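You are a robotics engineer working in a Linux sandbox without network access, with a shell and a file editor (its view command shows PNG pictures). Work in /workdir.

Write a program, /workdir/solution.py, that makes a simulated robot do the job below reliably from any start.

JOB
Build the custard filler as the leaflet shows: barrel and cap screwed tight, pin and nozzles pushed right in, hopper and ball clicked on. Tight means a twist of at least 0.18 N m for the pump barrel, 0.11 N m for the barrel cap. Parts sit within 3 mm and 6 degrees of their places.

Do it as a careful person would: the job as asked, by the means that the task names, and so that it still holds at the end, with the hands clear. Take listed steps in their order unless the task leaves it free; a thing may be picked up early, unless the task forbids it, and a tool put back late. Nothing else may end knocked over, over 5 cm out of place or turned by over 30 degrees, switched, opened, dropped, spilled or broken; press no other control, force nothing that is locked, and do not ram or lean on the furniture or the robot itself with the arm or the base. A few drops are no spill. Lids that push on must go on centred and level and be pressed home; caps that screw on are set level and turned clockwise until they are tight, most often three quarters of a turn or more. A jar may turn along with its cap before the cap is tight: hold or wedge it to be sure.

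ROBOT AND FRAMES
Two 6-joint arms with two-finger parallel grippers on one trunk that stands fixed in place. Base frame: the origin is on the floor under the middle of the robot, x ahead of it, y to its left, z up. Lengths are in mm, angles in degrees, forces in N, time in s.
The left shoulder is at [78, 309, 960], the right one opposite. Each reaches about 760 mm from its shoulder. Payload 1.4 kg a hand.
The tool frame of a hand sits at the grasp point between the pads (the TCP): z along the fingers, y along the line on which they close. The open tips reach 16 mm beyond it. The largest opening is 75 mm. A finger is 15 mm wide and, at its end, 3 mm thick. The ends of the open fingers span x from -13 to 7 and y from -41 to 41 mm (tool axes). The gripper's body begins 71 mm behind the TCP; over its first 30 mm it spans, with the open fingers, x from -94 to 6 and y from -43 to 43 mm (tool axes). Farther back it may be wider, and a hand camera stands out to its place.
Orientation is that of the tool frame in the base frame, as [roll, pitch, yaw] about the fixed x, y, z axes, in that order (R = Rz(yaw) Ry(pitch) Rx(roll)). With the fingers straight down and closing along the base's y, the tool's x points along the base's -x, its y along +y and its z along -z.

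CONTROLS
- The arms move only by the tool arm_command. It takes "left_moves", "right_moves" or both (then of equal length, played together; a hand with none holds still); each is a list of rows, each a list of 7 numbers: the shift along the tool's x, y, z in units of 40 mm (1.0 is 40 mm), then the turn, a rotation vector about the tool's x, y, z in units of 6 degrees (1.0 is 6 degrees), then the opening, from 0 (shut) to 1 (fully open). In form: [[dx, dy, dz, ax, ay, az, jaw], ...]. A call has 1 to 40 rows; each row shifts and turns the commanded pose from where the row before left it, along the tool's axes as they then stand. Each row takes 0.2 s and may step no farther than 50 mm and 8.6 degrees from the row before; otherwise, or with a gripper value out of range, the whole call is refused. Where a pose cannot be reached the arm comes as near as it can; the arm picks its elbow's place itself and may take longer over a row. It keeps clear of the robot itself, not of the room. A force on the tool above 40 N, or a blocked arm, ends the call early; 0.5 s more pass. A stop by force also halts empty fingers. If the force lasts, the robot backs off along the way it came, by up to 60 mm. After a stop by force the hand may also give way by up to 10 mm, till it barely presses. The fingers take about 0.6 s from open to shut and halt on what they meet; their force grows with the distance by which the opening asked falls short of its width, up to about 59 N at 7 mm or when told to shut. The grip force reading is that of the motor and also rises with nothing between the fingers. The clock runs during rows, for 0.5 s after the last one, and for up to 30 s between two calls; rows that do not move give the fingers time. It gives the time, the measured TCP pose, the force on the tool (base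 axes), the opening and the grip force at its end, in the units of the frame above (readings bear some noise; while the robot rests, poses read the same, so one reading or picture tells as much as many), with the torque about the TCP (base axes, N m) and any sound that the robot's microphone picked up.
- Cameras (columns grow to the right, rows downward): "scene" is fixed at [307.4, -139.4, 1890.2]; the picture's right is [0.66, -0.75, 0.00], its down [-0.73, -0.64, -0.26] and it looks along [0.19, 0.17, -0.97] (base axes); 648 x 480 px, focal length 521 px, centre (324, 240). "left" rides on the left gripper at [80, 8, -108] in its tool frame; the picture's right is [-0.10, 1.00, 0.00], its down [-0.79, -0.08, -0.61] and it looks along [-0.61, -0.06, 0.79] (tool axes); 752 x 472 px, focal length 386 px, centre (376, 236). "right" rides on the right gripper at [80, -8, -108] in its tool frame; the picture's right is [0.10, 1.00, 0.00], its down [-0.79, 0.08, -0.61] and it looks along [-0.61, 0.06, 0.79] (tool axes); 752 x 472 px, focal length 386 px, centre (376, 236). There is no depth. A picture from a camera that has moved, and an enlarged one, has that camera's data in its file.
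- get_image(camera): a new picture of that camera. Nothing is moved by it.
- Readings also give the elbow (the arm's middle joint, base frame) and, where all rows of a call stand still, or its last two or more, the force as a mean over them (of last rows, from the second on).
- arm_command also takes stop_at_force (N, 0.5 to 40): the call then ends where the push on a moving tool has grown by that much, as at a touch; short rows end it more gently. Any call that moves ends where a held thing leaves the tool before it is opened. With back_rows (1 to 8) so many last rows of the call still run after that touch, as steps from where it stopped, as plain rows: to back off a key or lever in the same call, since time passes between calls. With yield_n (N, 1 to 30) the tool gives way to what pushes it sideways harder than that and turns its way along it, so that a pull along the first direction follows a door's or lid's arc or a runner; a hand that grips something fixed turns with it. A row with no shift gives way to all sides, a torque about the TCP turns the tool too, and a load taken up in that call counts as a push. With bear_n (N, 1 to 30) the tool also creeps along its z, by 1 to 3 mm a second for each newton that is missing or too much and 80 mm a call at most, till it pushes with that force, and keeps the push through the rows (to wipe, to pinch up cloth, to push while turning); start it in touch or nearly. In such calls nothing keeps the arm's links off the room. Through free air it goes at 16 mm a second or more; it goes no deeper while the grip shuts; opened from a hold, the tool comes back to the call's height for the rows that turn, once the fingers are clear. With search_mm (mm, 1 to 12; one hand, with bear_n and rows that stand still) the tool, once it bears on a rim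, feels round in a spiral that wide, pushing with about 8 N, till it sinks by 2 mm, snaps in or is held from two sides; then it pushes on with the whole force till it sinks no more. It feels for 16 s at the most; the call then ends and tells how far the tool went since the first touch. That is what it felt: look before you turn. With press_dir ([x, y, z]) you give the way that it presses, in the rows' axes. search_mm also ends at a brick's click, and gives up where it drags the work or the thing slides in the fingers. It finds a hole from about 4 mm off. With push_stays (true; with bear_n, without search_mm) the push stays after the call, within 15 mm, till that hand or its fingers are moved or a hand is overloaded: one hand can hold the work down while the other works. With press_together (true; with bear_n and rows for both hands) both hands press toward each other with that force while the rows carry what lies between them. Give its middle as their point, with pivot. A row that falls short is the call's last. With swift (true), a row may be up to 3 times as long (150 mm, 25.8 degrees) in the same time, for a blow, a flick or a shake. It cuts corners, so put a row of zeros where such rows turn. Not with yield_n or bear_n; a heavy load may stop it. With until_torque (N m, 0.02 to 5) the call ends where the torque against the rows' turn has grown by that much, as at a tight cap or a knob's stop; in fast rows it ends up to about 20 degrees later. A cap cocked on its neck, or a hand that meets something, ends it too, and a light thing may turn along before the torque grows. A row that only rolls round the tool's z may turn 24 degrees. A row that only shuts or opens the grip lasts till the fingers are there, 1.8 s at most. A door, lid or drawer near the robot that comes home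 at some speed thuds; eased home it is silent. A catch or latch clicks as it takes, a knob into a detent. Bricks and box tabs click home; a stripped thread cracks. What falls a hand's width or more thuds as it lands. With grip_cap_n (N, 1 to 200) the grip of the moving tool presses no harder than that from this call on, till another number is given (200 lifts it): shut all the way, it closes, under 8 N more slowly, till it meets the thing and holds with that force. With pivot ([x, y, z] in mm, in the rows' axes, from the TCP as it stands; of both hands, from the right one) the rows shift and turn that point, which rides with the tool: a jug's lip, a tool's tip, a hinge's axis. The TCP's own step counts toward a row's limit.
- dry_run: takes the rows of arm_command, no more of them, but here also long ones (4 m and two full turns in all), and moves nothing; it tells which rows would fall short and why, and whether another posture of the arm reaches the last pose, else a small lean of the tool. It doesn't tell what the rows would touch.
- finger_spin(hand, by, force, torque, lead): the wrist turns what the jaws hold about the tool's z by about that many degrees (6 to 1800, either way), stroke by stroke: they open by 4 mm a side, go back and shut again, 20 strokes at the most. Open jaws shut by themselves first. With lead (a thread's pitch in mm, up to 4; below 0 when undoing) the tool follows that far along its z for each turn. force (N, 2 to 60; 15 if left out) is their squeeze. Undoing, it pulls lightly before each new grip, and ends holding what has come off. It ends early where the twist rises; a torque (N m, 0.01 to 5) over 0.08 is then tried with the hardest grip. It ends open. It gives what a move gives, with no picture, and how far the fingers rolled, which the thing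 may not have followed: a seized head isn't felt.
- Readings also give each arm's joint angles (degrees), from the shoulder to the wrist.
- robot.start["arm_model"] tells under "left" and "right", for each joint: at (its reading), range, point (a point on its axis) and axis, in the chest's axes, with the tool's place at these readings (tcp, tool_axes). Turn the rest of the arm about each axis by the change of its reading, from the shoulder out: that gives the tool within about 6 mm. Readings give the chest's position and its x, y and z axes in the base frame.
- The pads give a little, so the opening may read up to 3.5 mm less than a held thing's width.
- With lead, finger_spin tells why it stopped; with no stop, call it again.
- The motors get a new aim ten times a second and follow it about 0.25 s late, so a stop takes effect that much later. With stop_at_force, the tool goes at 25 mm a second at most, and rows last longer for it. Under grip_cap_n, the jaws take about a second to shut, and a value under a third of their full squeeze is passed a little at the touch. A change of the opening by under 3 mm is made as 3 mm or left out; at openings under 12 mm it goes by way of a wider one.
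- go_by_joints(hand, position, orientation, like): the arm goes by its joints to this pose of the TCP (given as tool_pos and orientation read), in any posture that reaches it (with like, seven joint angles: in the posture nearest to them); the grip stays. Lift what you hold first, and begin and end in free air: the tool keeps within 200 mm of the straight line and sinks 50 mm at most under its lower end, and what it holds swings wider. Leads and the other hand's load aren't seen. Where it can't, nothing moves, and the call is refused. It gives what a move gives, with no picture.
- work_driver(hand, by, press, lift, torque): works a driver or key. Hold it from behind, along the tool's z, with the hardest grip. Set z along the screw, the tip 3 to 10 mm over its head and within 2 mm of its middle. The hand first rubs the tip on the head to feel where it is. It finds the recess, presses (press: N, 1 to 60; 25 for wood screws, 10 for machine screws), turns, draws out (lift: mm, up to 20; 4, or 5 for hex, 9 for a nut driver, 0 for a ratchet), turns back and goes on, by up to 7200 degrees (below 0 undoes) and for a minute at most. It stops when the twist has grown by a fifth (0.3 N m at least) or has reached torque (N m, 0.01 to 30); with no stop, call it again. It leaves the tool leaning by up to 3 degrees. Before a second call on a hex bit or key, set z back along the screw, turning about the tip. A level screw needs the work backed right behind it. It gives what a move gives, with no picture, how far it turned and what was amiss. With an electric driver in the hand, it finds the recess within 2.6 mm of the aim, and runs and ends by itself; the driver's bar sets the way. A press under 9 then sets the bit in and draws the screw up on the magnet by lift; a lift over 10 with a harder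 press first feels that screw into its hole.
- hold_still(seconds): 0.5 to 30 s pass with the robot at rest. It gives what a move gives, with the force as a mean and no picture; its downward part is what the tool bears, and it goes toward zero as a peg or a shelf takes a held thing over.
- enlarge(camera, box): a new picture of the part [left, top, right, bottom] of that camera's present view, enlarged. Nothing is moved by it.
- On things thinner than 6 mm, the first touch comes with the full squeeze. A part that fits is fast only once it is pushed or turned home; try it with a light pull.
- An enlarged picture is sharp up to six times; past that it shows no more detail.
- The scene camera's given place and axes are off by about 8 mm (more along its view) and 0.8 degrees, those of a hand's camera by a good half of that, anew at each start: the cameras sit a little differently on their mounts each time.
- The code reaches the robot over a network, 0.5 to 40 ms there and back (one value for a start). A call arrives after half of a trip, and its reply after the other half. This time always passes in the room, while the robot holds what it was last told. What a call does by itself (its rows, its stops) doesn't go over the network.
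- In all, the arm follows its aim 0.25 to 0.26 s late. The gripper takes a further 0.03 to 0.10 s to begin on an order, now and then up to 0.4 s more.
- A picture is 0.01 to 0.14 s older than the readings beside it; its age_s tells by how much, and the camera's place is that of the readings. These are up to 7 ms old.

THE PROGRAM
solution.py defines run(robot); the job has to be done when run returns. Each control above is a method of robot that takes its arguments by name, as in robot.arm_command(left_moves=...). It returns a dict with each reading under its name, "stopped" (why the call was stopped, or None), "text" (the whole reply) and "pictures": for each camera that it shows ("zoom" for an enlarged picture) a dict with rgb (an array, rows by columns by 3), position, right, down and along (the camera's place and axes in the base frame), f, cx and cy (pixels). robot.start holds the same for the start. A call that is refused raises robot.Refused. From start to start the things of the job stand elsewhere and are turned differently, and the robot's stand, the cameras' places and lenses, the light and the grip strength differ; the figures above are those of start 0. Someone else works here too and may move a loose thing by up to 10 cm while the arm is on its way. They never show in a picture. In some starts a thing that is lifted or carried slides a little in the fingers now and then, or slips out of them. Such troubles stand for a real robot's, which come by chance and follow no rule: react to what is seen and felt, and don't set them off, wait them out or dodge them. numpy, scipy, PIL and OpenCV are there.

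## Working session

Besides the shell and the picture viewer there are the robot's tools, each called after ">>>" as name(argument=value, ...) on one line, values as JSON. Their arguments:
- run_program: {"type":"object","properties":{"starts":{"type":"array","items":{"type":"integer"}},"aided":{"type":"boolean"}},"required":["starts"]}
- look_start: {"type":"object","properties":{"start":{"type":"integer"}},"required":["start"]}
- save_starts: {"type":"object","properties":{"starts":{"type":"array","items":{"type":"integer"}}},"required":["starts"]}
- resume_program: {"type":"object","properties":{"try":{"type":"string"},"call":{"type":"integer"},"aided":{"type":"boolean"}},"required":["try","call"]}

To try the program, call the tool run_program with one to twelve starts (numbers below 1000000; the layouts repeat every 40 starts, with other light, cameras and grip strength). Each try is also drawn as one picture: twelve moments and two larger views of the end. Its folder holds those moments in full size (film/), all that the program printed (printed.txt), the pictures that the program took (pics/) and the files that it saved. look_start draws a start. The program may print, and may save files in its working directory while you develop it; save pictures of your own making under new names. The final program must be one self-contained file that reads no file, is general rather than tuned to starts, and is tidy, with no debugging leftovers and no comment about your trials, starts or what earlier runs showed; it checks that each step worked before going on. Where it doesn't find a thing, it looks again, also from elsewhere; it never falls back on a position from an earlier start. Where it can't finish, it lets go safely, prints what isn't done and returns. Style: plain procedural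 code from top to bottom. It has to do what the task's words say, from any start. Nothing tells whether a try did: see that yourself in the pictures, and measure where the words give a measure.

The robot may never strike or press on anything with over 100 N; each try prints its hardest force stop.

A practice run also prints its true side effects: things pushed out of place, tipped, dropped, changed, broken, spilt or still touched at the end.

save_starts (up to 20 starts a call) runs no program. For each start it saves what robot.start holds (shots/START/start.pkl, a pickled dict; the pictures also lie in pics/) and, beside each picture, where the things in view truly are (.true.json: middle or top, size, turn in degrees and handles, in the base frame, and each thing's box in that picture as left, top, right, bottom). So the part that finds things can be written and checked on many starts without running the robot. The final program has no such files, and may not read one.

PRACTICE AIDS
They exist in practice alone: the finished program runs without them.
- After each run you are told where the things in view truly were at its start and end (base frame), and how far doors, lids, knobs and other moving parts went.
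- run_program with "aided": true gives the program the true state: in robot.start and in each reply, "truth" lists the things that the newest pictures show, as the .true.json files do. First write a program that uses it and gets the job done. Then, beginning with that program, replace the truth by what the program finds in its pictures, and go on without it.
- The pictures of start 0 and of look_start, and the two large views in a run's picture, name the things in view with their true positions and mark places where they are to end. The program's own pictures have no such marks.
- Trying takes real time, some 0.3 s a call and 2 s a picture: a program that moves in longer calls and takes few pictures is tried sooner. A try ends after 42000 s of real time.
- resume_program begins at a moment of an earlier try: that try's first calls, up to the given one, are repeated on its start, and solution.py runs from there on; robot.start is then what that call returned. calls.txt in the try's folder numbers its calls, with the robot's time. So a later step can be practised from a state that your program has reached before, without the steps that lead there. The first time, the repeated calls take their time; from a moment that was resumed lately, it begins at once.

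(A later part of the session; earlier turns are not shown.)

```bash
cd /workdir/dev; cat src/f_planning.py src/h_job.py
```

```text
# ---------------------------------------------------------------- choosing grasps

FINGERTIP, FINGER_CORNER = np.array([1, 0, 15.0]), np.array([7, 0, 15.5])

# The leaflet's order, and each part's seat in the body's frame.
SEATS = {'ring 1': (INLET, 0, 61.5), 'ring 2': (PUMP, 0, 61.5), 'cone 1': (INLET, 0, 70), 'cone 2': (PUMP, 0, 70),
         'barrel': (PUMP, 0, 69.5), 'spring': (PUMP, 0, 82), 'piston': (PUMP, 0, 112), 'cap': (PUMP, 0, 135),
         'collar': (PUMP, 0, 153), 'handle': (0, 0, 194), 'pin': (0, -15.7, 194), 'ball': (118.2, 0, 202),
         'tray': (60, -92, 12), 'nozzle 1': (35, -56, 43.6), 'nozzle 2': (85, -56, 43.6),
         'hopper': (INLET, 0, 69.5), 'lid': (INLET, 0, 171)}

# pinches: where the lowest corner of the fingers may take the part. headings: which way they may point in its frame.
# steepest: how far they may tilt. width: across the pinch. squeeze: the grip's force.
# entry: how far from its seat the part comes to the mouth. lean: how it leans there. step: how far aside it tries
# if it sticks there. bite: how far past the mouth it counts as inside. play: how far off its line it may then seem.
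# drop: how far from its seat it is let go. mate: the part that it goes into or onto.
# fit: whether it is loose, pushed in or pressed till it snaps. tight: the twist that it is screwed to.
HANDLING = {
    'ring': dict(pinches=[(x, 0, 6.5) for x in (-21, 21)], width=6, squeeze=12, entry=20.5, lean=8, bite=1.8, drop=15),
    'cone': dict(pinches=[(0, 0, 14)], width=12, squeeze=20, entry=12, drop=1),
    'barrel': dict(pinches=[(0, 0, 50)], width=44, squeeze=20, entry=12.5, drop=6, tight=0.18),
    'spring': dict(pinches=[(0, 0, 17)], width=32, squeeze=10, entry=63, bite=8, play=8, step=2.8, drop=49,
                   mate='barrel'),
    'piston': dict(pinches=[(0, 0, 52)], width=12, squeeze=25, entry=33, play=5, step=2, drop=2, mate='barrel'),
    'cap': dict(pinches=[(0, 0, 3)], width=55.5, squeeze=25, entry=36, play=13, drop=6, mate='piston', tight=0.11),
    'collar': dict(pinches=[(0, 0, 3)], width=26, squeeze=25, entry=32, play=13, drop=3, mate='piston'),
    'handle': dict(pinches=[(118.3, 0, 9.5)], headings=(70, 90, 110, 250, 270, 290), width=8, squeeze=60, entry=20,
                   lean=10, play=12, drop=0),
    'pin': dict(pinches=[(0, 0.5, -4.5)], steepest=34, width=17.5, squeeze=60, entry=42, drop=14, fit='push'),
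    'ball': dict(pinches=[(0, 0, 4)], width=32, squeeze=60, entry=16, play=6, drop=0.5, mate='handle', fit='snap'),
    'tray': dict(pinches=[(x, 0, 5) for x in (-48.7, 48.7)], headings=(90, 270), width=2.4, squeeze=30, entry=5,
                 play=5, drop=1),
    'nozzle': dict(pinches=[(0, -9, -7)], width=19.8, squeeze=60, entry=23, lean=8, bite=1.8, drop=0, fit='push'),
    'hopper': dict(pinches=[(x, 0, 86) for x in (-50.7, 50.7)], width=3.4, squeeze=40, entry=12.5, drop=1.5),
    # The hopper only clicks on under a push along its middle, which it gets through the lid's knob.
    'lid': dict(pinches=[(0, 0, 15)], width=23, squeeze=30, entry=8, play=5, drop=1, mate='hopper', fit='snap'),
}


def grasp_at(pinch, heading, tilt, upright):
    """The tool's pose for a pinch. The more the fingers are tilted, the deeper they take an upright part."""
    tool = pointing(heading, tilt) @ shift(-FINGERTIP - upright * np.clip((tilt - 10) / 5, 0, 6) * X)
    return shift(pinch - Z * carried(tool, FINGER[0])[:, 2].min()) @ tool


for key, part in KIT.items():
    part.update(headings=(90,), steepest=54, lean=0, bite=4, play=3.5, step=1.2, mate=None, fit='loose', tight=0)
    part.update(HANDLING[key], way=Y if part['axis'] is Y else -Z)
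    ways = list(itertools.product(part['pinches'], part['headings'], range(-2, part['steepest'] + 1, 4)))
    part['grasps'] = np.array([grasp_at(*way, part['axis'] is not Y) for way in ways])
    part['slant'] = np.array([abs(tilt - 20) / 150 for _, _, tilt in ways])
    # Steep fingers lie along the hopper's round rim as a chord. They only serve to fetch it from far off.
    part['steep'] = np.array([max(0, tilt - 34) * (key == 'hopper') for _, _, tilt in ways])
    part['grasps'] = shift(np.outer(part['steep'], [0, 0.6, 0.25])) @ part['grasps']
    if part['axis'] is Y:
        part.update(turns=turn(Y, np.arange(-60, 61, 5)), roll=np.abs(np.arange(-60, 61, 5)) / 150)
    else:
        part.update(turns=turn(Z, np.arange(0, 360, 6 if part['axis'] is Z else 180 if key == 'tray' else 360)), roll=0)


def ease(hand, tools, gap, shape):
    """How well the arm can pass through each row of tool poses: above 0 if it can, and about 1 if with ease."""
    joints = joints_for(hand, tools)
    room = np.minimum((room_in_joints(joints) - 2) / 18, (joints[..., 2] - 22) / 45).min(-1)  # a bent elbow is steadier
    free, possible = np.full(room.shape, -1.0), room > 0
    if possible.any():
        gaps = clearance(hand, joints[possible].reshape(-1, 6), gap, shape, tips=False)
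        free[possible] = (gaps.reshape(possible.sum(), -1).min(1) - 2) / 12
    return np.minimum(room, free).clip(None, 1) + 0.03 * (room + free).clip(None, 5) * (np.minimum(room, free) > 0)


def reach(name, at, seated=False):
    """For each hand and grasp: the ease of holding a part at a pose, and that pose with the part turned for it."""
    part = kind(name)
    steps = np.outer([part['drop'], part['entry'] + 10], -at[:3, :3] @ part['way']) if seated else np.outer([0, 35], Z)
    poses, shape = at @ part['turns'], things([name])
    tools = shift(steps) @ (poses @ part['grasps'][:, None])[:, :, None]
    eases = np.array([ease(hand, tools, min(75, part['width'] + (8 if seated else 18)), shape) for hand in SIDE])
    eases[:, (part['steep'] > 0) & seated] = -1
    eases = np.where(eases > 0, eases * (1 - part['roll'] * (1 if seated else 2)), -1)
    return eases.max(-1), poses[eases.argmax(-1)]


def best_grasp(name, source, target):
    """Of two reaches: the least ease, the hand, the tool's pose in the part's frame, and the part's two poses."""
    least = np.minimum(source[0], target[0])
    worth = np.where(least > 0, least + 0.2 * (source[0] + target[0]) - kind(name)['slant'] - kind(name)['steep'] / 15, -9)
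    k = np.unravel_index(worth.argmax(), worth.shape)
    log('  grasp', name, list(SIDE)[k[0]], 'tilt', round(np.degrees(np.arccos(-kind(name)['grasps'][k[1]][2, 2]))), source[0][k].round(2), target[0][k].round(2)) if least[k] > 0 and VERBOSE else 0  #dev
    return least[k], list(SIDE)[k[0]], kind(name)['grasps'][k[1]], source[1][k], target[1][k]


def free_places(name):
    """Poses on the board where a part could be set down."""
    part, taken = kind(name), placed(things([name]) + world['cradles'], inverse(world['board']))
    places = np.mgrid[-440:460:20, -160:130:20, 0:1].reshape(3, -1).T - part['low'] * Z
    skins = places[:, None] + part['skin']
    room = np.minimum(distance(taken, skins) - 15, -distance([BOARD], skins * [1, 1, 0] - 50 * Z)).min(1)
    return [world['board'] @ shift(places[k]) @ turn(Z, yaw) for k in peaks(places, room, 60, 20)
            for yaw in ((0,) if part['axis'] is Z else (-20, 0, 20))]


def plan(name, goal):
    """Chooses how to take a part to its seat or, where no one grasp does that well, to a free place on the way.

    Gives the hand, the grasp, the part's poses at both ends, and whether that end is the seat.
    """
    source, target = reach(name, world['loose'][name]), reach(name, goal, True)
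    least, *direct = best_grasp(name, source, target)
    best = 3 * least, *direct, True
    for place in free_places(name) if least < 0.25 else ():
        between = reach(name, place)
        first, *choice = best_grasp(name, source, between)
        second = best_grasp(name, between, target)[0]
        worth = min(first, second) + 0.2 * second - length(place[:3, 3] - world['loose'][name][:3, 3]) / 2000
        best = max(best, (worth if min(first, second) > 0 else -1, *choice, False), key=lambda result: result[0])
    if best[0] <= 0:
        raise Trouble('the %s is out of reach' % name)
    return best[1:]


def front_ease(body):
    """With the body at a pose: the ease of fitting the hardest of the parts that go in from the front."""
    kept, names, eases = dict(world), list(SEATS), []
    for name in (name for name in names if kind(name)['way'] is Y):
        world.update(body=body, loose={}, fitted={before: shift(SEATS[before]) for before in names[:names.index(name)]})
        eases.append(reach(name, body @ shift(SEATS[name]), True)[0].max())
    world.update(kept)
    return min(eases)


def plan_strokes(name):
    """Chooses the hand and the grasp that can turn a fitted part farthest. Gives the tool's poses in the part's frame."""
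    post = placed([box(-24, 21, -25, 25, 61, 215)], world['body'])  # with a margin, since the body turns if it is brushed
    part, shape, best = kind(name), things([name]) + post, (0, None, [])
    holds = part['turns'][::-1] @ part['grasps'][:, None]
    for hand in SIDE:
        tools = (world['body'] @ shift(SEATS[name]) @ holds)[:, :, None]
        for row, eases in zip(holds, ease(hand, tools, part['width'] + 10, shape)):
            first = eases.argmin()
            for good, run in itertools.groupby(np.roll(np.arange(len(row)), -first), lambda k: eases[k] > 0.3):
                run = list(run)
                best = max(best, (good * eases[run].clip(0, 0.7).sum(), hand, row[run]), key=lambda result: result[0])
    if len(best[2]) < 4:
        raise Trouble('there is no room to turn the %s' % name)
    return best[1:]


def plan_touch(hand, spots, costs):
    """Chooses one of some spots in the body's frame, and the tool's pose there in which the shut fingers touch it."""
    ways = list(itertools.product(range(len(spots)), range(-60, 241, 20), (0, 15, 30, 42)))
    tools = np.array([shift(spots[k]) @ pointing(*way) @ shift(-FINGER_CORNER) for k, *way in ways])
    eases, overhead = (ease(hand, shift(np.outer(heights, Z)) @ world['body'] @ tools[:, None], 0, things())
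                       for heights in ([0, 30], [70, 110]))
    if eases.max() <= 0:
        raise Trouble('there is no room for the %s hand on the body' % hand)
    worths = eases + 0.3 * overhead.clip(-1, 1) - [costs[k] + tilt / 300 for k, _, tilt in ways]
    return tools[np.argmax(np.where(eases > 0, worths, -9))]


VERBOSE = True; log = print  #dev
# ---------------------------------------------------------------- the job

def make_room():
    """Draws the body a little aside, by its post, where the robot's own stand is too close to its front."""
    if front_ease(world['body']) > 0.3:
        return
    middle, edges = world['board'] @ shift(-45 * Y), outline(BODY[:2], 500 * Z, 10)[0]
    goals = [shift(32 * turn(Z, heading)[:3, 0]) @ middle @ turn(Z, yaw) @ inverse(middle) @ world['board']
             for heading in (-40, 0, 40) for yaw in (-18, 0, 18)]
    goal = max(goals, key=lambda at: min(front_ease(at), distance(things(['body']), carried(at, edges)).min() / 25))
    hand = nearer_hand(goal[:3, 3])
    tools = np.array([grasp_at((0, 0, 182), heading, tilt, True) for heading in (0, 180) for tilt in (6, 18, 30)])
    tool = tools[ease(hand, np.array([world['body'], goal]) @ tools[:, None], 52, things(['body'])).argmax()]
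    open_jaw(hand, 52)
    come_near(hand, 'handle', shift(40 * Z) @ tool)
    look(hand, 'handle')
    glide(hand, world['body'] @ tool, 40)
    shut_jaw(hand, 60)
    glide(hand, shift(20 * Z) @ tool_of(hand), 20)
    glide(hand, shift(20 * Z) @ goal @ tool, 20)
    lag = untwist(inverse(goal) @ tool_of(hand) @ inverse(tool))
    glide(hand, shift(20 * Z) @ goal @ twist(-0.8 * lag * [1, 1, 0, 0, 0, 1]) @ tool, 20)
    relax(hand)
    world['body'] = goal @ twist(untwist(inverse(goal) @ tool_of(hand) @ inverse(tool)) * [1, 1, 0, 0, 0, 1])
    log('room', lag.round(1), pretty(inverse(goal) @ world['body'])); truth()  #dev
    open_jaw(hand, 52)
    glide(hand, shift(40 * Z) @ tool_of(hand))
    look(hand, 'handle', 6)
    log('room', pretty(inverse(goal) @ world['body'])); truth()  #dev


def ease_off():
    """Takes all strain off, and frees the hands that hold no part. Gives a hand that has lost its part, or None."""
    loser = None
    for hand in sorted(SIDE, key=lambda hand: not arms[hand]['held']):
        arm, name = arms[hand], arms[hand]['held']
        if arm['home']:
            continue
        relax(hand)
        set_aim(hand, resting(hand))
        if name in world['fitted']:
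            let_go(hand, way_of(name))
        elif name and not holding(hand):
            loser, world['loose'][name] = hand, held_pose(hand)
            let_go(hand)
        elif not name or not entered(hand, name):
            glide(hand, shift(30 * Z) @ tool_of(hand))
    for hand in SIDE:
        if arms[OTHER[hand]]['stays']:
            travel(hand, HOME)
            arms[OTHER[hand]]['stays'] = []
    return loser


def find_body_again():
    """Seeks the body with the scene camera, in case it has been moved."""
    for hand in SIDE:
        travel(hand, HOME)
    at, quality = find_body()
    moved = at @ inverse(world['body_in_scene']) @ world['board']
    if quality > 0.42 and length(moved[:2, 3] - world['body'][:2, 3]) > 10:
        world['body'] = shift((moved[:3, 3] - world['board'][:3, 3]) * [1, 1, 0] + world['board'][:3, 3]) @ pose(moved[:3, :3], 0 * Z)
    world['body_lost'] = False


def recover(name, tries):
    """Gets ready for another try at a part. After two tries with one grasp, the part is set down to be taken anew."""
    loser = ease_off()
    hand = next((hand for hand in SIDE if arms[hand]['held']), None)
    stuck = hand and kind(name)['fit'] == 'push' and entered(hand, name)
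    if hand and not stuck:
        pressed = name == 'lid' and name not in world['clicked'] and entered(hand, name)
        if entered(hand, name):
            glide(hand, shift((kind(name)['entry'] + 15 - short_of(hand, name)) * Z) @ tool_of(hand), 40)
        if pressed or tries % 2 == 0:
            put_aside(hand)
        if pressed:  # a hopper that has gone down without its click has to be lifted before it can click
            world['loose']['hopper'] = world['body'] @ world['fitted'].pop('hopper')
            world['done'].remove('hopper')
    if world['body_lost'] and not stuck:
        find_body_again()
    if loser:
        if length(world['loose'][name][:2, 3] - carried(world['body'], SEATS[name])[:2]) < 25:
            world['fitted'][name] = inverse(world['body']) @ world['loose'].pop(name)
            check_seat(loser, name)
        else:
            find_again(loser, name, [])


def build():
    """Fits the parts in the leaflet's order, with a few more tries for each where something goes wrong."""
    tries, name, troubled = dict.fromkeys(SEATS, 0), None, False
    while len(world['done']) < len(SEATS):
        try:
            if troubled:
                recover(name, tries[name])
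            name, troubled = next(name for name in SEATS if name not in world['done']), False
            if not world['fitted'] and not tries[name]:
                make_room()
            if name not in world['fitted']:
                put_in(name)
            if kind(name)['tight']:
                save('set ' + name)  #dev
                screw(name)
            world['done'].append(name)
            truth(name); save(name)  #dev
        except (Trouble, controls.Refused) as trouble:
            log('TROUBLE', trouble); save('trouble')  #dev
            tries[name], troubled = tries[name] + 1, True
            if tries[name] == 6:
                raise Trouble(trouble)


def stand_back():
    """Sets down what the hands hold and takes them home."""
    ease_off()
    for hand, arm in arms.items():
        if arm['held'] and entered(hand, arm['held']):
            let_go(hand, way_of(arm['held']))
        elif arm['held']:
            put_aside(hand)
    for hand, arm in arms.items():
        if not arm['home']:
            travel(hand, HOME)


def run(robot):
    global controls
    controls = robot
    world.clear()
    world['done'] = []
    try:
        try:
            get_ready()
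            build()
        finally:
            stand_back()
    except (Trouble, robot.Refused) as trouble:
        print('Stopped: %s.' % trouble)
    missing = [name for name in SEATS if name not in world['done']]
    print('Not done: %s.' % ', '.join(missing) if missing else 'The custard filler is built.')
```

```bash
cd /workdir/dev; sed -n 1,300p src/g_handling.py
```

```text
# ---------------------------------------------------------------- taking parts up

def find_again(hand, name, pictures):
    """Seeks a part that is not where it was: near that place, from farther off too, and then all over the board."""
    place = carried(world['loose'].pop(name), kind(name)['middle'])
    for view in (None, (330, 20), (330, 30, 35), (330, 30, -35)):
        tool = view and viewpoint(hand, place, *view)
        if tool is not None:
            world['unseen'] = placed([box(-110, 110, -110, 110, -50, 70)], shift(place))
            travel(hand, tool)
            world['unseen'] = []
            pictures = pictures + [snap(hand)]
        at, worth = search(pictures, name, place)
        if worth > 0.6:
            world['loose'][name] = at
            return
    if survey([name]):
        raise Trouble('the %s is not to be found' % name)


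def locate(hand, name):
    """Takes a close look at a loose part. Tells whether it still stands about where it was thought to."""
    part, others, guess = kind(name), things([name]), world['loose'][name]
    picture = snap(hand)
    for wide, slope in ((5, 2 if part['axis'] is Y else 0.4), (8, 7)):
        spread = [wide, wide, wide / 2, slope, slope, 0 if part['axis'] is Z else wide / 2]
        at, quality = fit([picture], part['shape'], guess, shift(carried(guess, part['middle'])), spread, others)
        if quality > 0.45:
            break
    else:
        find_again(hand, name, [picture])
        return False
    if name == 'handle':
        ends = [at, at @ shift([117.3, 0, 0]) @ turn(Z, 180)]
        at = max(ends, key=lambda end: fit([picture], part['shape'][1:], end, end, [0.7] * 3 + [0] * 3,
                                           placed(part['shape'][:1], end))[1])
    world['loose'][name] = at
    return length(at[:3, 3] - guess[:3, 3]) < 15


def grasp(hand, name, at, tool, squeeze):
    """Shuts the fingers on a part, which should be at a pose for which the tool was to be at another."""
    arm, part = arms[hand], kind(name)
    log('pick miss', untwist(inverse(tool) @ tool_of(hand)).round(1))  #dev
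    shut_jaw(hand, squeeze)
    log('gap', arm['gap'], 'for', part['width'], untwist(inverse(tool) @ tool_of(hand)).round(1))  #dev
    arm.update(held=name, grip=inverse(tool_of(hand)) @ at, pinched=carried(inverse(tool_of(hand)) @ tool, FINGERTIP),
               lean=np.eye(4))
    move_in_grip(hand, shift(-arm['pinched'][1] * Y))
    return holding(hand)


def move_in_grip(hand, motion):
    """Takes note of a motion of the held part, given in the tool's frame."""
    arms[hand].update(grip=motion @ arms[hand]['grip'], pinched=carried(motion, arms[hand]['pinched']))


def holding(hand):
    """Whether the fingers stand as far apart as the part in them is wide."""
    width = kind(arms[hand]['held'])['width']
    return max(width - 4.5, 0.25 * width) < arms[hand]['gap'] < width + 3


def pick(name, goal):
    """Takes a part up. Gives the hand, where the part is to go, and whether that is its seat."""
    part = kind(name)
    if name not in world['loose'] and survey([name]):
        raise Trouble('the %s is not to be found' % name)
    for _ in range(7):
        hand, hold, world['loose'][name], end, seated = plan(name, goal)
        open_jaw(hand, part['width'] + 18)
        travel(hand, shift(40 * Z) @ world['loose'][name] @ hold)
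        settle(hand, shift(32 * Z) @ world['loose'][name] @ hold)
        if not locate(hand, name):
            continue
        settle(hand, shift(24 * Z) @ world['loose'][name] @ hold)
        if not locate(hand, name):
            continue
        at = world['loose'][name]
        glide(hand, at @ hold, 40)
        if grasp(hand, name, at, at @ hold, part['squeeze']):
            glide(hand, shift(25 * Z) @ tool_of(hand))
            if see_held(hand, [snap(hand, held_points(hand))], things([name])):
                del world['loose'][name]
                return hand, end, seated
            glide(hand, shift(2 * Z) @ at @ hold)
        open_jaw(hand, part['width'] + 18)
        glide(hand, shift(35 * Z) @ at @ hold)
    raise Trouble('the %s cannot be taken up' % name)


def held_pose(hand):
    return tool_of(hand) @ arms[hand]['grip']


def held_points(hand):
    skin = carried(tool_of(hand), load_of(hand))
    return np.vstack([skin + 12, skin - 12])


def see_held(hand, pictures, blockers):
    """Measures how the part sits in the fingers. Tells whether it is there."""
    arm, shape = arms[hand], kind(arms[hand]['held'])['shape']
    pinch = tool_of(hand) @ shift([-2, 0, 10])
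    move_in_grip(hand, shift(-arm['pinched'][1] * Y))  # what is pinched stays midway between the fingers
    best = fit(pictures, shape, held_pose(hand), pinch, [0] * 6, blockers)
    for margin, spread in ((0.015, [1, 0.5, 1, 0.7, 2, 0.7]), (0.04, [4, 0.6, 4, 2, 7, 2]), (0.06, [7, 1, 7, 4, 16, 4])):
        result = fit(pictures, shape, held_pose(hand), pinch, spread, blockers)
        best = result if result[1] > best[1] + margin else best
        if best[1] > 0.52:
            break
    if best[1] > 0.38:
        move_in_grip(hand, inverse(tool_of(hand)) @ best[0] @ inverse(arm['grip']))
    return best[1] > 0.38 and holding(hand)


def let_go(hand, way=-Z):
    """Opens the fingers and draws them back against a direction."""
    open_jaw(hand, max(kind(arms[hand]['held'])['width'] + 10, 30 * arms[hand]['held'].startswith('ring')))
    glide(hand, shift(-30 * way) @ tool_of(hand), 50)


def set_down(hand, place):
    """Sets the held part down on the board."""
    arm, tool = arms[hand], place @ inverse(arms[hand]['grip'])
    travel(hand, shift(30 * Z) @ tool)
    glide(hand, shift(-4 * Z) @ tool, 35)
    world['loose'][arm['held']] = held_pose(hand)
    let_go(hand)


def put_aside(hand):
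    """Sets the held part down on a free place that the hand reaches well."""
    arm, part = arms[hand], kind(arms[hand]['held'])
    places = np.array([place @ turn(Z, yaw) for place in free_places(arm['held']) for yaw in range(0, 360, 20)])
    tools = shift(np.outer([0, 30], Z)) @ (places @ inverse(arm['grip']))[:, None]
    eases = ease(hand, tools, part['width'] + 10, things())
    if eases.max() <= 0:
        raise Trouble('there is no room to set the %s down' % arm['held'])
    set_down(hand, places[np.argmax(np.where(eases > 0, eases - length(places[:, :3, 3] - held_pose(hand)[:3, 3]) / 600, -9))])


# ---------------------------------------------------------------- putting parts in

def assembly(without=None):
    """The shape of the parts that are fitted."""
    return [solid for name, seat in world['fitted'].items() if name != without
            for solid in placed(kind(name)['shape'], world['body'] @ seat)]


def seat_of(name):
    """A part's seat in the body's frame, shifted with the part that it goes into or onto."""
    part, mouth = kind(name), SEATS[name] - kind(name)['entry'] * kind(name)['way']
    moved = world['fitted'][part['mate']] @ inverse(shift(SEATS[part['mate']])) if part['mate'] else np.eye(4)
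    return moved @ shift(SEATS[name]) if name == 'ball' else shift(SEATS[name] + carried(moved, mouth) - mouth)


def way_of(name):
    return (world['body'] @ seat_of(name))[:3, :3] @ kind(name)['way']


def look(hand, name, wide=1.5):
    """Measures the body, the mate and the held part from close by a part's seat. Gives an enlarged picture."""
    part, arm = kind(name), arms[hand]
    mouth = world['body'] @ shift(SEATS[name] - part['entry'] * part['way'])
    held = placed(part['shape'], held_pose(hand)) if arm['held'] else []
    points = corners(mouth[:3, 3], 35)
    pictures = [snap(hand), snap(hand, np.vstack([points, held_points(hand)]) if held else points)]
    best = None, 0
    for spread in (wide, 6, 12):
        at, _ = fit(pictures[:1], BODY, world['body'], mouth, [spread] * 3 + [spread / 6] * 3, held + assembly())
        result = fit(pictures, BODY, at, mouth, [1, 1, 1, 0.25, 0.25, 0.25], held + assembly())
        best = result if result[1] > best[1] + 0.03 else best
        if best[1] > 0.48:
            break
    if best[1] < 0.4:
        world['body_lost'] = True
        raise Trouble('the body is not to be seen from the seat of the %s' % name)
    world['body'] = best[0]
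    body, mate = placed(BODY, world['body']), part['mate']
    if mate and held:
        at = world['body'] @ world['fitted'][mate]
        slack = (at, [0.7, 0.7, 0.7, 1, 5, 0.5]) if mate == 'handle' else (mouth, [1.2, 1.2, 0.5, 0.8, 0.8, 0.4])
        at, quality = fit(pictures, kind(mate)['shape'], at, *slack, held + body + assembly(mate))
        if quality > 0.4:
            world['fitted'][mate] = inverse(world['body']) @ at
    if held and not see_held(hand, pictures[1:], body + assembly(name)):
        raise Trouble('the %s has left the fingers' % name)
    log('look', name, misfit(hand, name).round(1) if held else '', (seat_of(name)[:3, 3] - SEATS[name]).round(1) if mate else '', verr(name, inverse(world['body']) @ held_pose(hand)) if held else '')  #dev
    return pictures[1]


def come_near(hand, name, tool):
    """Goes to a pose near a part's seat, given in the body's frame, after a look from farther off."""
    for back in (45, 20, 0):
        off = shift(back * (backward(world['body'] @ tool) + 0.5 * Z)) @ world['body'] @ tool
        joints = joints_for(hand, off)
        if min(room_in_joints(joints) - 3, joints[2] - 36, clearance(hand, [joints], arms[hand]['gap'], things(), load_of(hand))[0] - 8) > 0:
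            break
    travel(hand, off)
    look(hand, name, 5)
    travel(hand, world['body'] @ tool)


def misfit(hand, name):
    """The shift and turn of the held part from its seat."""
    return untwist(inverse(world['body'] @ seat_of(name)) @ held_pose(hand))


def short_of(hand, name):
    """How far the held part still has to go along its way."""
    return -misfit(hand, name)[:3] @ kind(name)['way']


def entered(hand, name):
    """Whether the held part is past the mouth of its seat."""
    part = kind(name)
    return (short_of(hand, name) < max(part['entry'] - part['bite'], part['drop'] + 1.5)
            and length(np.cross(misfit(hand, name)[:3], part['way'])) < part['play'])


def tool_before(hand, name, back, aside=0):
    """The tool's pose when the held part is that far from its seat. Once well in, it heads for the plain seat."""
    arm, part = arms[hand], kind(name)
    seat = seat_of(name) if back > max(part['entry'] - 20, 4) else shift(SEATS[name])
    return world['body'] @ seat @ shift(aside - back * part['way']) @ arm['lean'] @ inverse(arm['grip'])


def sideways(hand, name):
    """The direction across a part's way in which the camera judges distances worst, and the one square to it."""
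    across = np.cross(held_pose(hand)[:3, 3] - eye_of(hand)[:3, 3], way_of(name))
    return np.cross(way_of(name), across) / length(across), across / length(across)


def rock(hand, name, force):
    """Pushes the held part lightly along its way and moves it round, so that it slips in."""
    angles, sizes = np.arange(20) * np.pi / 3, np.r_[np.linspace(0.7, 1.7, 15), 1.3, 0.9, 0.5, 0, 0]
    round_and_round = np.c_[np.sin(angles), 0.7 * np.sin(angles - np.minimum(angles, np.pi / 2))] * sizes[:, None]
    push(hand, tool_before(hand, name, short_of(hand, name)), held_pose(hand)[:3, 3],
         force * way_of(name) + round_and_round @ sideways(hand, name))
    log('rock', misfit(hand, name).round(1))  #dev


def leaning(hand, name):
    """How the held part leans at the mouth of its seat, the way that it is then drawn, and where it is set straight.

    A ring leads with the side away from the fingers, and ends with the inner finger on top of the boss.
    """
    arm, part = arms[hand], kind(name)
    if name.startswith('ring'):
        pinch = carried(inverse(arm['grip']), arm['pinched']) * [1, 1, 0]
        draw = pinch / length(pinch)
        return shift(-1.5 * draw) @ turn(np.cross(draw, Z), part['lean']), draw, (part['entry'] - 8.5, -3 * draw)
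    draw = Z if part['way'] is Y else -Y
    return turn(np.cross(draw, part['way']), part['lean']), draw, (part['entry'] - 10, 4 * draw)


def enter(hand, name):
    """Steers the held part by sight into the mouth of its seat. Where it sticks, it tries again a little aside.

    A part with little play leans, so that one edge dips in first, and is drawn against that side of the mouth.
    """
    arm, part, upright = arms[hand], kind(name), kind(name)['way'][2] != 0
    for aside in part['step'] * np.array([0, 0, 1, -1, 0, 2, -2, 0, 3, -3]):
        arm['lean'], draw, straight = leaning(hand, name)
        offset = shift(aside * sideways(hand, name)[0])
        for _ in range(4):
            settle(hand, offset @ tool_before(hand, name, part['entry'] + 10), way_of(name))
            look(hand, name)
            error = untwist(inverse(offset @ tool_before(hand, name, short_of(hand, name)) @ arm['grip']) @ held_pose(hand))
            if length(error[:3]) < (3 if upright else 2) and length(error[3:]) < 2 and short_of(hand, name) > part['entry'] + 6:
                break
        if upright:
            trim(hand, arm['grip'][:3, 3], (offset @ tool_before(hand, name, part['entry']) @ arm['grip'])[:3, 3])
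            depth = part['entry'] - max(7, part['bite'] + 3)
            lower = (depth - short_of(hand, name)) / levers(hand, held_pose(hand)[:3, 3])[0][1, 2]
            lead = (arm['lag'][0] + arm['lag'][1]) / 2 + lower * np.array([[0.3], [0.6], [0.8], [1], [1]])
            play(hand, resting(hand) + lead * np.eye(6)[1])
        else:
            glide(hand, offset @ tool_before(hand, name, part['entry'] - 8), 14)
        log('dip', aside, misfit(hand, name).round(1))  #dev
        if part['lean']:
            glide(hand, tool_before(hand, name, part['entry'] - 6, 8 * draw), 14)
            log('wipe', misfit(hand, name).round(1))  #dev
            arm['lean'] = np.eye(4)
            glide(hand, tool_before(hand, name, *straight), 20)
            log('straight', misfit(hand, name).round(1))  #dev
        if not entered(hand, name):
            rock(hand, name, 2.5)
        look(hand, name)
        if entered(hand, name):
            if part['mate'] == 'piston':  # the rod leans with the part that is now round it
                world['fitted']['piston'] = shift(SEATS['piston'])
            return
        glide(hand, shift((short_of(hand, name) - part['entry'] - 16) * way_of(name)) @ tool_of(hand), 40)
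    raise Trouble('the %s does not go into its seat' % name)


def feed(hand, name):
    """Moves the held part on along its way, a little at a time, until it is at its depth or sticks."""
```

```bash
cd /workdir/dev; sed -n 300,600p src/g_handling.py
```

```text
    """Moves the held part on along its way, a little at a time, until it is at its depth or sticks."""
    part = kind(name)
    for _ in range(8):
        if short_of(hand, name) < part['drop'] + 1.5:
            return
        back = max(short_of(hand, name) - 14, part['drop'] - 1)
        glide(hand, tool_before(hand, name, back), 35)
        log('feed', round(back, 1), misfit(hand, name).round(1), arms[hand]['force'])  #dev
        if short_of(hand, name) > back + 4:
            rock(hand, name, 3.5)
            if short_of(hand, name) > back + 4:
                return


def hold_body(hand, name):
    """Bears down on the body with one hand, while the other stays with the part that it is about to push."""
    arms[OTHER[hand]]['stays'] = arm_shape(OTHER[hand])
    spots = [(x, -112, 12) for x in (-100, -70, -40, -15)]  # only the plate's front keeps the pin's high push from tipping it
    spots += [(60, -112, 12)] if name == 'pin' else [(x, -60, 12) for x, _, _ in spots] + [(0, 0, 206)]
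    tool = world['body'] @ plan_touch(hand, spots, [abs(x - SEATS[name][0]) / 400 for x, _, _ in spots])
    open_jaw(hand, 0)
    travel(hand, shift(30 * Z) @ tool)
    glide(hand, shift(-6 * Z) @ tool, 35)
    push(hand, tool_of(hand), carried(tool_of(hand), FINGER_CORNER), np.outer(np.linspace(2, 30, 10), -Z))
    log('holding', untwist(inverse(tool) @ tool_of(hand)).round(1), arms[hand]['force'])  #dev


def release_body(hand):
    relax(hand)
    glide(hand, shift(30 * Z) @ tool_of(hand))
    travel(hand, HOME)
    arms[OTHER[hand]]['stays'] = []


def press(hand, name, depth=3.5, advance=1.0):
    """Pushes the held part on, harder and harder, until it snaps in or, as a plain push fit, has come within depth
    of its seat and then gone on by less than advance."""
    arm, snaps, force, left = arms[hand], world['snaps'], 4, 99
    for _ in range(12):
        if kind(name)['fit'] == 'push':
            rock(hand, name, force)
        else:
            push(hand, tool_before(hand, name, short_of(hand, name)), held_pose(hand)[:3, 3],
                 np.outer(force - np.array([3, 2, 1, 0, 0, 0]), way_of(name)))
        if world['snaps'] > snaps:
            world['clicked'].add(name)
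            return relax(hand)
        look(hand, name)
        left, last = short_of(hand, name), left
        aim, tool = links(hand, [arm['aim'], arm['read']])[-1][:, :3, 3]
        log('PUSH', round(force), misfit(hand, name).round(1), arms[hand]['force'], length(aim - tool).round()); truth(name)  #dev
        if kind(name)['fit'] == 'push' and left < depth and last - left < advance:
            return relax(hand)
        if not arm['aim_known']:
            break
        force = min(force + 4, force * STRAIN / length(aim - tool), 36)
    raise Trouble('the %s does not go home' % name)


def centre(hand, name, tolerance):
    """Moves the held part by sight until it is within a tolerance, along each of the body's axes, of its seat."""
    lead = np.zeros(3)
    for _ in range(6):
        look(hand, name)
        error = SEATS[name] - carried(inverse(world['body']), held_pose(hand)[:3, 3])
        log('centre', error.round(1))  #dev
        if np.all(np.abs(error) < tolerance):
            return
        lead = 0.7 * lead + error * (np.abs(error) > tolerance) * 0.8
        glide(hand, shift(world['body'][:3, :3] @ (error + lead)) @ tool_of(hand), 25)


def shift_grip(hand, name, back):
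    """Takes a part that sticks in its seat that much farther back, so that the fingers do not meet the body."""
    at, tool = held_pose(hand), shift(-back * way_of(name)) @ tool_of(hand)
    open_jaw(hand, kind(name)['width'] + 14)
    glide(hand, tool, 30)
    if not grasp(hand, name, at, tool, kind(name)['squeeze']):
        raise Trouble('the %s has left the fingers' % name)


def see_seated(hand, name):
    """Measures where a part that has been let go sits: at its seat, on the way in or cocked. Gives that pose in the
    body's frame, or None."""
    part, close, best = kind(name), look(hand, name, 2), (None, 0)
    blockers, along = placed(BODY, world['body']) + assembly(name), np.abs(part['way'])
    guesses = [(part['drop'] * bool(part['tight']) / 2, np.eye(4), [*(1.5 + 1.5 * along), 2, 2, 1])]
    for axis in (0 * X, X, -X, Y, -Y):
        guesses.append((part['entry'] / 2, turn(axis, 17), [*(3 + part['entry'] / 3 * along), 7, 7, 3]))
    for k, (back, cocked, spread) in enumerate(guesses):
        guess = world['body'] @ seat_of(name) @ shift(-back * part['way']) @ cocked
        result = fit([close], part['shape'], guess, guess @ shift(part['middle']), spread, blockers)
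        best = result if result[1] > best[1] + 0.06 else best
        if best[1] > (0.6 if k > 1 else 0.5):
            break
    log('SEATED', name, round(best[1], 2), best[1] and untwist(inverse(world['body'] @ shift(SEATS[name])) @ best[0]).round(1), best[1] and verr(name, inverse(world['body']) @ best[0]))  #dev
    return inverse(world['body']) @ best[0] if best[1] > 0.38 else None


def reach_down(hand, name, tools, merits, gap):
    """Comes down with open fingers to the best of some poses at a part's seat. Gives it, and the pose above it."""
    eases = ease(hand, shift(np.outer([0, 40], Z)) @ world['body'] @ tools[:, None], gap, things([name]))
    if eases.max() <= 0:
        raise Trouble('there is no room for the hand at the %s' % name)
    tool = tools[np.argmax(np.where(eases > 0, eases + merits - tools[:, 2, 2], -99))]
    over = shift((SEATS[name][2] + kind(name)['entry'] + 30 - tool[2, 3]) * Z) @ tool
    open_jaw(hand, gap)
    come_near(hand, name, shift(10 * Z) @ over)
    settle(hand, world['body'] @ over)
    look(hand, name)
    glide(hand, world['body'] @ tool, 30)
    return world['body'] @ tool, world['body'] @ over


def push_ring(hand, name, high):
    """Pushes a ring that hangs cocked on its boss down, with a finger on each side and both toward its high side."""
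    ways = np.array([pointing(heading, tilt) for heading in range(0, 360, 10) for tilt in (6, 18, 30, 42)])
    across = np.cross(ways[:, :3, 1], Z)
    spots = SEATS[name] + Z + 7 * np.clip(2 * across @ high, -1, 1)[:, None] * across
    _, over = reach_down(hand, name, shift(spots) @ ways @ shift(-FINGER_CORNER), 2 * np.abs(ways[:, :3, 1] @ high), 39)
    log('ring push', high.round(1), pretty(inverse(world['body']) @ tool_of(hand)), carried(inverse(world['body'] @ shift(SEATS[name])) @ tool_of(hand), FINGER_CORNER).round(1))  #dev
    glide(hand, over)


def retake_ring(hand, name, high):
    """Takes a ring that is hooked on the top of its boss up again, by its high side."""
    part = kind(name)
    level = shift(SEATS[name] + (part['drop'] + 1) * Z - 2 * high)
    tools = (level @ part['turns'][:, None] @ part['grasps']).reshape(-1, 4, 4)
    tool, over = reach_down(hand, name, tools, ((tools @ [*FINGERTIP, 1])[:, :3] - level[:3, 3]) @ high / 4, 24)
    if grasp(hand, name, world['body'] @ level, tool, part['squeeze']):
        del world['fitted'][name]
    else:
        open_jaw(hand, 24)
    glide(hand, over)


def sits_well(name, at):
    """Whether a pose in the body's frame is as near to a part's seat as it need be for the work to go on."""
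    part = kind(name)
    error = untwist(inverse(shift(SEATS[name])) @ at)
    lateral, back = length(np.cross(error[:3], part['way'])), -error[:3] @ part['way']
    slant = length(error[3:] if part['axis'] is None else np.cross(error[3:], part['axis']))
    most = {'handle': (3.3, 2.5, 4), 'tray': (4, 2.8, 2.2), 'spring': (5, 6, 12), 'piston': (5, 5, 9)}.get(name, (4, 3.5, 5))
    return np.all(np.array([lateral, abs(back) - 7 * bool(part['tight']), slant]) < most)


def inspect(hand, name):
    """How a part that has been let go sits, if need be seen from elsewhere too: its pose in the body's frame, or None."""
    seen, seat = None, carried(world['body'], SEATS[name] + kind(name)['middle'])
    for view in (None, (190, 30), (190, 20, 30), (190, 40, -30)):
        tool = view and viewpoint(hand, seat, *view)
        if tool is not None:
            open_jaw(hand, 75)
            travel(hand, tool)
        elif view:
            continue
        at = see_seated(hand, name)
        if at is not None and (sits_well(name, at) or seen is not None and length(at[:3, 3] - seen[:3, 3]) < 2):
            return at
        seen = seen if at is None else at
    return seen


def check_seat(hand, name):
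    """Makes sure that a part that has been let go sits in its seat. One that does not is counted as loose again."""
    at = inspect(hand, name)
    for pushes in range(8 * name.startswith('ring')):
        if at is None or sits_well(name, at) or length(at[:2, 3] - SEATS[name][:2]) > 10:
            break
        high = -at[:3, 2] * [1, 1, 0] / (length(at[:2, 2]) + 1e-6)
        if pushes >= 2 and at[2, 3] + 18 * length(at[:2, 2]) > SEATS[name][2] + 17.5:
            retake_ring(hand, name, high)
        else:
            push_ring(hand, name, high)
        if arms[hand]['held'] or pushes == 7:
            raise Trouble('the %s hangs on its boss' % name)
        at = inspect(hand, name)
    if at is not None and sits_well(name, at):
        world['fitted'][name] = at
        return
    del world['fitted'][name]
    world['loose'][name] = world['body'] @ (shift(SEATS[name]) if at is None else at)
    if at is None:
        find_again(hand, name, [])
    raise Trouble('the %s does not sit right' % name)


def bring(name):
    """Takes a part up, unless a hand has it already, and steers it into the mouth of its seat. Gives that hand."""
    hand = next((hand for hand in SIDE if arms[hand]['held'] == name), None)
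    while hand is None:
        goal = world['body'] @ shift(SEATS[name])
        hand, end, seated = pick(name, goal)
        if seated:
            arms[hand]['grip'] = arms[hand]['grip'] @ inverse(end) @ goal
        else:
            hand = set_down(hand, end)
    if not entered(hand, name):
        come_near(hand, name, inverse(world['body']) @ tool_before(hand, name, kind(name)['entry'] + 20))
        enter(hand, name)
    save('entered ' + name)  #dev
    return hand


def push_home(hand, name):
    """Pushes the held pin or nozzle right in, while the other hand holds the body."""
    hold_body(OTHER[hand], name)
    if name == 'pin' and short_of(hand, name) > 14:
        press(hand, name, 14, 99)
        shift_grip(hand, name, 12)
    press(hand, name)
    world['fitted'][name] = shift(SEATS[name])
    release_body(OTHER[hand])


def put_in(name):
    """Puts a part into its seat and lets go of it."""
    hand, part = bring(name), kind(name)
    if part['fit'] == 'push':
        push_home(hand, name)
    else:
        feed(hand, name)
    if part['fit'] == 'loose' and short_of(hand, name) > part['drop'] + 6:
        raise Trouble('the %s sticks on its way in' % name)
    if part['fit'] == 'snap' and name not in world['clicked']:
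        press(hand, name)
    world['fitted'][name] = shift(SEATS[name])
    if name in ('handle', 'ball'):  # the handle has play in its fork, and the ball moves it
        centre(hand, name, [1.6, 3, 2] if name == 'handle' else [9, 1.2, 2.5])
    let_go(hand, way_of(name))
    if name != 'ball' and part['fit'] != 'push':
        check_seat(hand, name)


# ---------------------------------------------------------------- screwing

def stroke(hand, name, holds, squeeze):
    """Grips a fitted part at the first hold, turns it through the others and lets go. Gives the twist at the end."""
    arm = arms[hand]
    at = world['body'] @ shift([*SEATS[name][:2], world['fitted'][name][2, 3]])
    glide(hand, at @ holds[0], 40)
    if not grasp(hand, name, at, at @ holds[0], squeeze):
        open_jaw(hand, kind(name)['width'] + 16)
        return 0
    follow(hand, joints_for(hand, shift(-3 * Z) @ at @ holds[1:]))
    torque = arm['torque'][2] + np.cross(tool_of(hand)[:3, 3] - at[:3, 3], arm['force'])[2] / 1000
    log('stroke', squeeze, len(holds), 'twist %.2f' % torque, untwist(inverse(at @ holds[-1]) @ tool_of(hand)).round(1), arm['force'], arm['torque'])  #dev
    if not arm['aim_known']:
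        set_aim(hand, arm['read'])
    open_jaw(hand, kind(name)['width'] + 16)
    follow(hand, joints_for(hand, at @ holds[::-1]))
    return torque


def screw(name):
    """Turns a part down its thread in long strokes with a grip that slips at the end, then tight in short firm ones."""
    part, (hand, holds) = kind(name), plan_strokes(name)
    middle = holds[len(holds) // 2 - 2:][:4]
    open_jaw(hand, part['width'] + 16)
    come_near(hand, name, world['fitted'][name] @ shift(20 * Z) @ holds[len(holds) // 2])
    follow(hand, joints_for(hand, world['body'] @ world['fitted'][name] @ shift(5 * Z) @ holds[len(holds) // 2::-1]))
    turned, firm, torque, height, last = 0, 0, 0, part['drop'], np.inf
    for _ in range(30):
        at = see_seated(hand, name)
        if at is not None:
            world['fitted'][name], height = at, at[2, 3] - SEATS[name][2]
        if firm >= 2:
            break
        stalled = height < 0.4 or height > last - 0.01 * len(holds)
        if torque > part['tight'] + 0.04 or stalled and (turned > 600 or height < 1.5):
            torque, last = stroke(hand, name, middle, 130 * part['tight']), np.inf
            firm = firm + 1 if torque > part['tight'] + 0.12 else 0
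        else:
            torque, last = stroke(hand, name, holds, 75 * part['tight']), height
            turned, firm = turned + 6 * (len(holds) - 1), 0
    glide(hand, shift(30 * Z) @ tool_of(hand))
    if firm < 2 or height > 2.5:
        if height > part['drop'] - 1:  # it has not caught its thread
            world['loose'][name] = world['body'] @ world['fitted'].pop(name)
        raise Trouble('the %s does not screw tight' % name)
```

```bash
cd /workdir; cat dev/wrap.py dev/go.py dev/st.py dev/sm.sh dev/lg.sh dev/build.py
```

```text
"""dev wrapper: logs calls, draws fits, saves state for resuming"""
import os, sys, pickle, time, traceback, glob, json
import numpy as np, cv2
import main as m, dv
class Rob:
    def __init__(s,robot,n=0): s.r=robot; s.start=robot.start; s.Refused=robot.Refused; s.n=n; s.t=robot.start.get('time',0); s.log=[]; s.truth=robot.start.get('truth')
    def __getattr__(s,name):
        def f(**k):
            r=getattr(s.r,name)(**k)
            if name!='dry_run': s.n+=1
            s.t=r.get('time',s.t)
            if r.get('truth'): s.truth=r['truth']
            if r.get('stopped'): log('STOPPED',r['stopped'])
            for l in r.get('text','').split('\n'):
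                if any(w in l for w in ('sound','hear','click','thud','crack','leant')): log('SOUND',l)
            for p in r.get('pictures',{}).values():
                p['n']=s.n
                if name in('get_image','enlarge'): os.makedirs('my',exist_ok=True); cv2.imwrite('my/%d.png'%s.n,p['rgb'][...,::-1],[cv2.IMWRITE_PNG_COMPRESSION,1])
            s.log.append((s.n,name,k,{a:b for a,b in r.items() if a!='pictures'}))
            return r
        return f
T0=time.time()
def log(*a):
    with open('dev.txt','a') as f: print('[%d %.0fs r%.0f]'%(m.controls.n,m.controls.t,time.time()-T0),*a,file=f)
def name_of(shape):
    return 'body' if shape is m.BODY else next((k for k,v in m.KIT.items() if v['shape'] is shape),'other')
def pretty(T): return m.untwist(T).round(1)
FITS=[]; quiet=[0]
def hook():
    fit=m.fit
    def fit2(pictures,shape,guess,frame,spread,blockers=()):
        at,q=fit(pictures,shape,guess,frame,spread,blockers)
        if not quiet[0]:
            log('  fit',name_of(shape),[p.get('n') for p in pictures],'q %.2f'%q,'d',m.untwist(m.inverse(frame)@at@m.inverse(guess)@frame).round(1))
            FITS.append(([{k:v for k,v in p.items() if k in('n','f','cx','cy','pose','hand')} for p in pictures],name_of(shape),shape,guess,frame,spread,blockers,at,q))
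        return at,q
    m.fit=fit2
    for fn in ('search','find_body'):
        def w(f,fn):
            def g(*a,**k):
                quiet[0]+=1
                try: r=f(*a,**k)
                finally: quiet[0]-=1
                log(' ',fn,a[1:2],'%.2f'%r[1],None if r[0] is None else pretty(m.inverse(m.world.get('board',np.eye(4)))@r[0]))
                if a and r[0] is not None and r[1]>0.5: FITS.append(([{k:v for k,v in p.items() if k in('n','f','cx','cy','pose','hand')} for p in a[0]],a[1],m.kind(a[1])['shape'],r[0],r[0],None,m.things([a[1]]),r[0],r[1]))
                return r
            return g
        setattr(m,fn,w(getattr(m,fn),fn))
    m.log=log; m.save=save; m.truth=truth; m.pretty=pretty
def save(tag):
    w={k:v for k,v in m.world.items() if k!='cameras'}; w['cameras']={c:{a:b for a,b in p.items() if a!='rgb'} for c,p in m.world['cameras'].items()}
    pickle.dump((w,m.arms),open('state_%d.pkl'%m.controls.n,'wb')); log('STATE',tag)
def truth(*names):
    t={}
    for x in m.controls.truth or []: t.setdefault(x['name'],[]).append(x)
    if 'filler body' not in t: return
    b=t['filler body'][0]; B=m.shift(b['centre'])@m.turn(m.Z,b['yaw'])@m.shift([-2.5,45,-103])
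    key={'tray':'drip','lid':'hopper top','ball':'ball'}
    names=[key.get(n.split()[0],n.split()[0]) for n in names]
    log('TRUTH body',b['centre'],b['yaw'],b['tilt'],[(x['name'],(m.carried(m.inverse(B),x['centre'])).round().astype(int).tolist(),round(x['yaw']-b['yaw']),x['tilt']) for n in t for x in t[n] if n!='filler body' and abs(m.carried(m.inverse(B),x['centre'])[0])<140 and (not names or any(w in n for w in names))])
def begin(robot,resume=None):
    m.controls=Rob(robot,resume[1] if resume else 0); hook()
    if resume:
        w,a=pickle.load(open(glob.glob('/workdir/runs/%03d_start%s/state_%d.pkl'%(resume[0],resume[2] if len(resume)>2 else '*',resume[1]))[0],'rb')); m.world.update(snaps=0,clicked=set(),cradles=[],body_lost=False,done=list(w['fitted']),body_in_scene=w['board']); m.world.update(w); m.arms.update(a); [(x.setdefault('stays',[]),x.setdefault('lean',np.eye(4))) for x in a.values()]; m.world['body']=m.twist(m.untwist(m.world['body']))
def end():
    pickle.dump(FITS,open('fits.pkl','wb')); pickle.dump(m.controls.log,open('log.pkl','wb'))
def guarded(f):
    try: f()
    except Exception: log(traceback.format_exc()); print(traceback.format_exc()[-200:])
    finally: end()
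NAMES={'ring':'seal ring','cone':'valve cone','barrel':'pump barrel','spring':'return spring','piston':'piston','cap':'barrel cap','collar':'dose collar','handle':'pump handle','pin':'pivot pin','ball':'ball grip','tray':'drip catcher','nozzle':'filling nozzle','hopper':'custard hopper','lid':'hopper top'}
def centre(name):
    p=m.outline(m.kind(name)['shape'],np.array([300.,200,100]),1)[0]; c=(p.min(0)+p.max(0))/2
    if name=='lid': c[2]=15
    return c
def verr_of(tr,name,at):
    """measured minus true centre, body frame; at is in the body frame"""
    b=[x for x in tr or [] if x['name']=='filler body']; c=[x for x in tr or [] if x['name']==NAMES[name.split()[0]]]
    if not b or not c: return ''
    B=m.shift(b[0]['centre'])@m.turn(m.Z,b[0]['yaw'])@m.shift([-2.5,45,-103])
    return min((m.carried(at,centre(name))-m.carried(m.inverse(B),x['centre']) for x in c),key=m.length).round(1)
def verr(name,at): return 'verr %s'%verr_of(m.controls.truth,name,at)
m.verr=verr
"""go.py RUN CALL 'python code' : writes the dev solution"""
import sys
res=None if sys.argv[1]=='-' else (int(sys.argv[1].split('.')[0]),int(sys.argv[2]))+tuple(sys.argv[1].split('.')[1:])
body=''.join('    '+l+'\n' for l in sys.argv[3].split('\n'))
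open('/workdir/solution.py','w').write("import sys\nsys.path.insert(0,'/workdir/dev')\nfrom wrap import *\nfrom main import *\nfrom wrap import log\ndef job():\n"+body+"def run(robot):\n    begin(robot,%r); guarded(job)\n"%(res,))
"""load(run,call): put a saved state into main for offline tests"""
import pickle,numpy as np, main as m, dv
def load(run,call):
    w,a=pickle.load(open(dv.rundir(run)+'/state_%d.pkl'%call,'rb')); m.world.update(w); m.arms.update(a); m.log=print
#!/bin/bash
# sm.sh RUN : one-line timeline and the troubles of each start of a run
for d in /workdir/runs/$(printf %03d $1)_start*; do echo "== $(basename $d)"; 
grep "STATE" $d/dev.txt | grep -v "entered\|trouble\|STATE set" | sed 's/\[\([0-9]*\) \([0-9]*\)s r[0-9]*\] STATE \(.*\)/\3@\1/' | tr '\n' ' '; echo
grep "TROUBLE\|STOPPED\|Error\|thud\|crack\|Trouble:" $d/dev.txt | cut -c1-140; tail -1 $d/dev.txt | cut -c1-24; done
#!/bin/bash
# lg.sh RUN [grep -v pattern]
cat /workdir/runs/$(printf %03d ${1%.*})_start$( [[ $1 == *.* ]] && echo ${1#*.} || echo '*')/dev.txt | grep -v "${2:-    glide}" | sed 's/ r[0-9]*\]/]/; s/  */ /g; s/\[ /[/g; s/ \]/]/g'
import glob
s=''.join(open(f).read() for f in sorted(glob.glob('/workdir/dev/src/*.py')))
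open('/workdir/dev/main.py','w').write(s)
open('/workdir/dev/final.py','w').write(''.join(l for l in s.splitlines(True) if not l.rstrip().endswith('#dev')).rstrip()+'\n')
```

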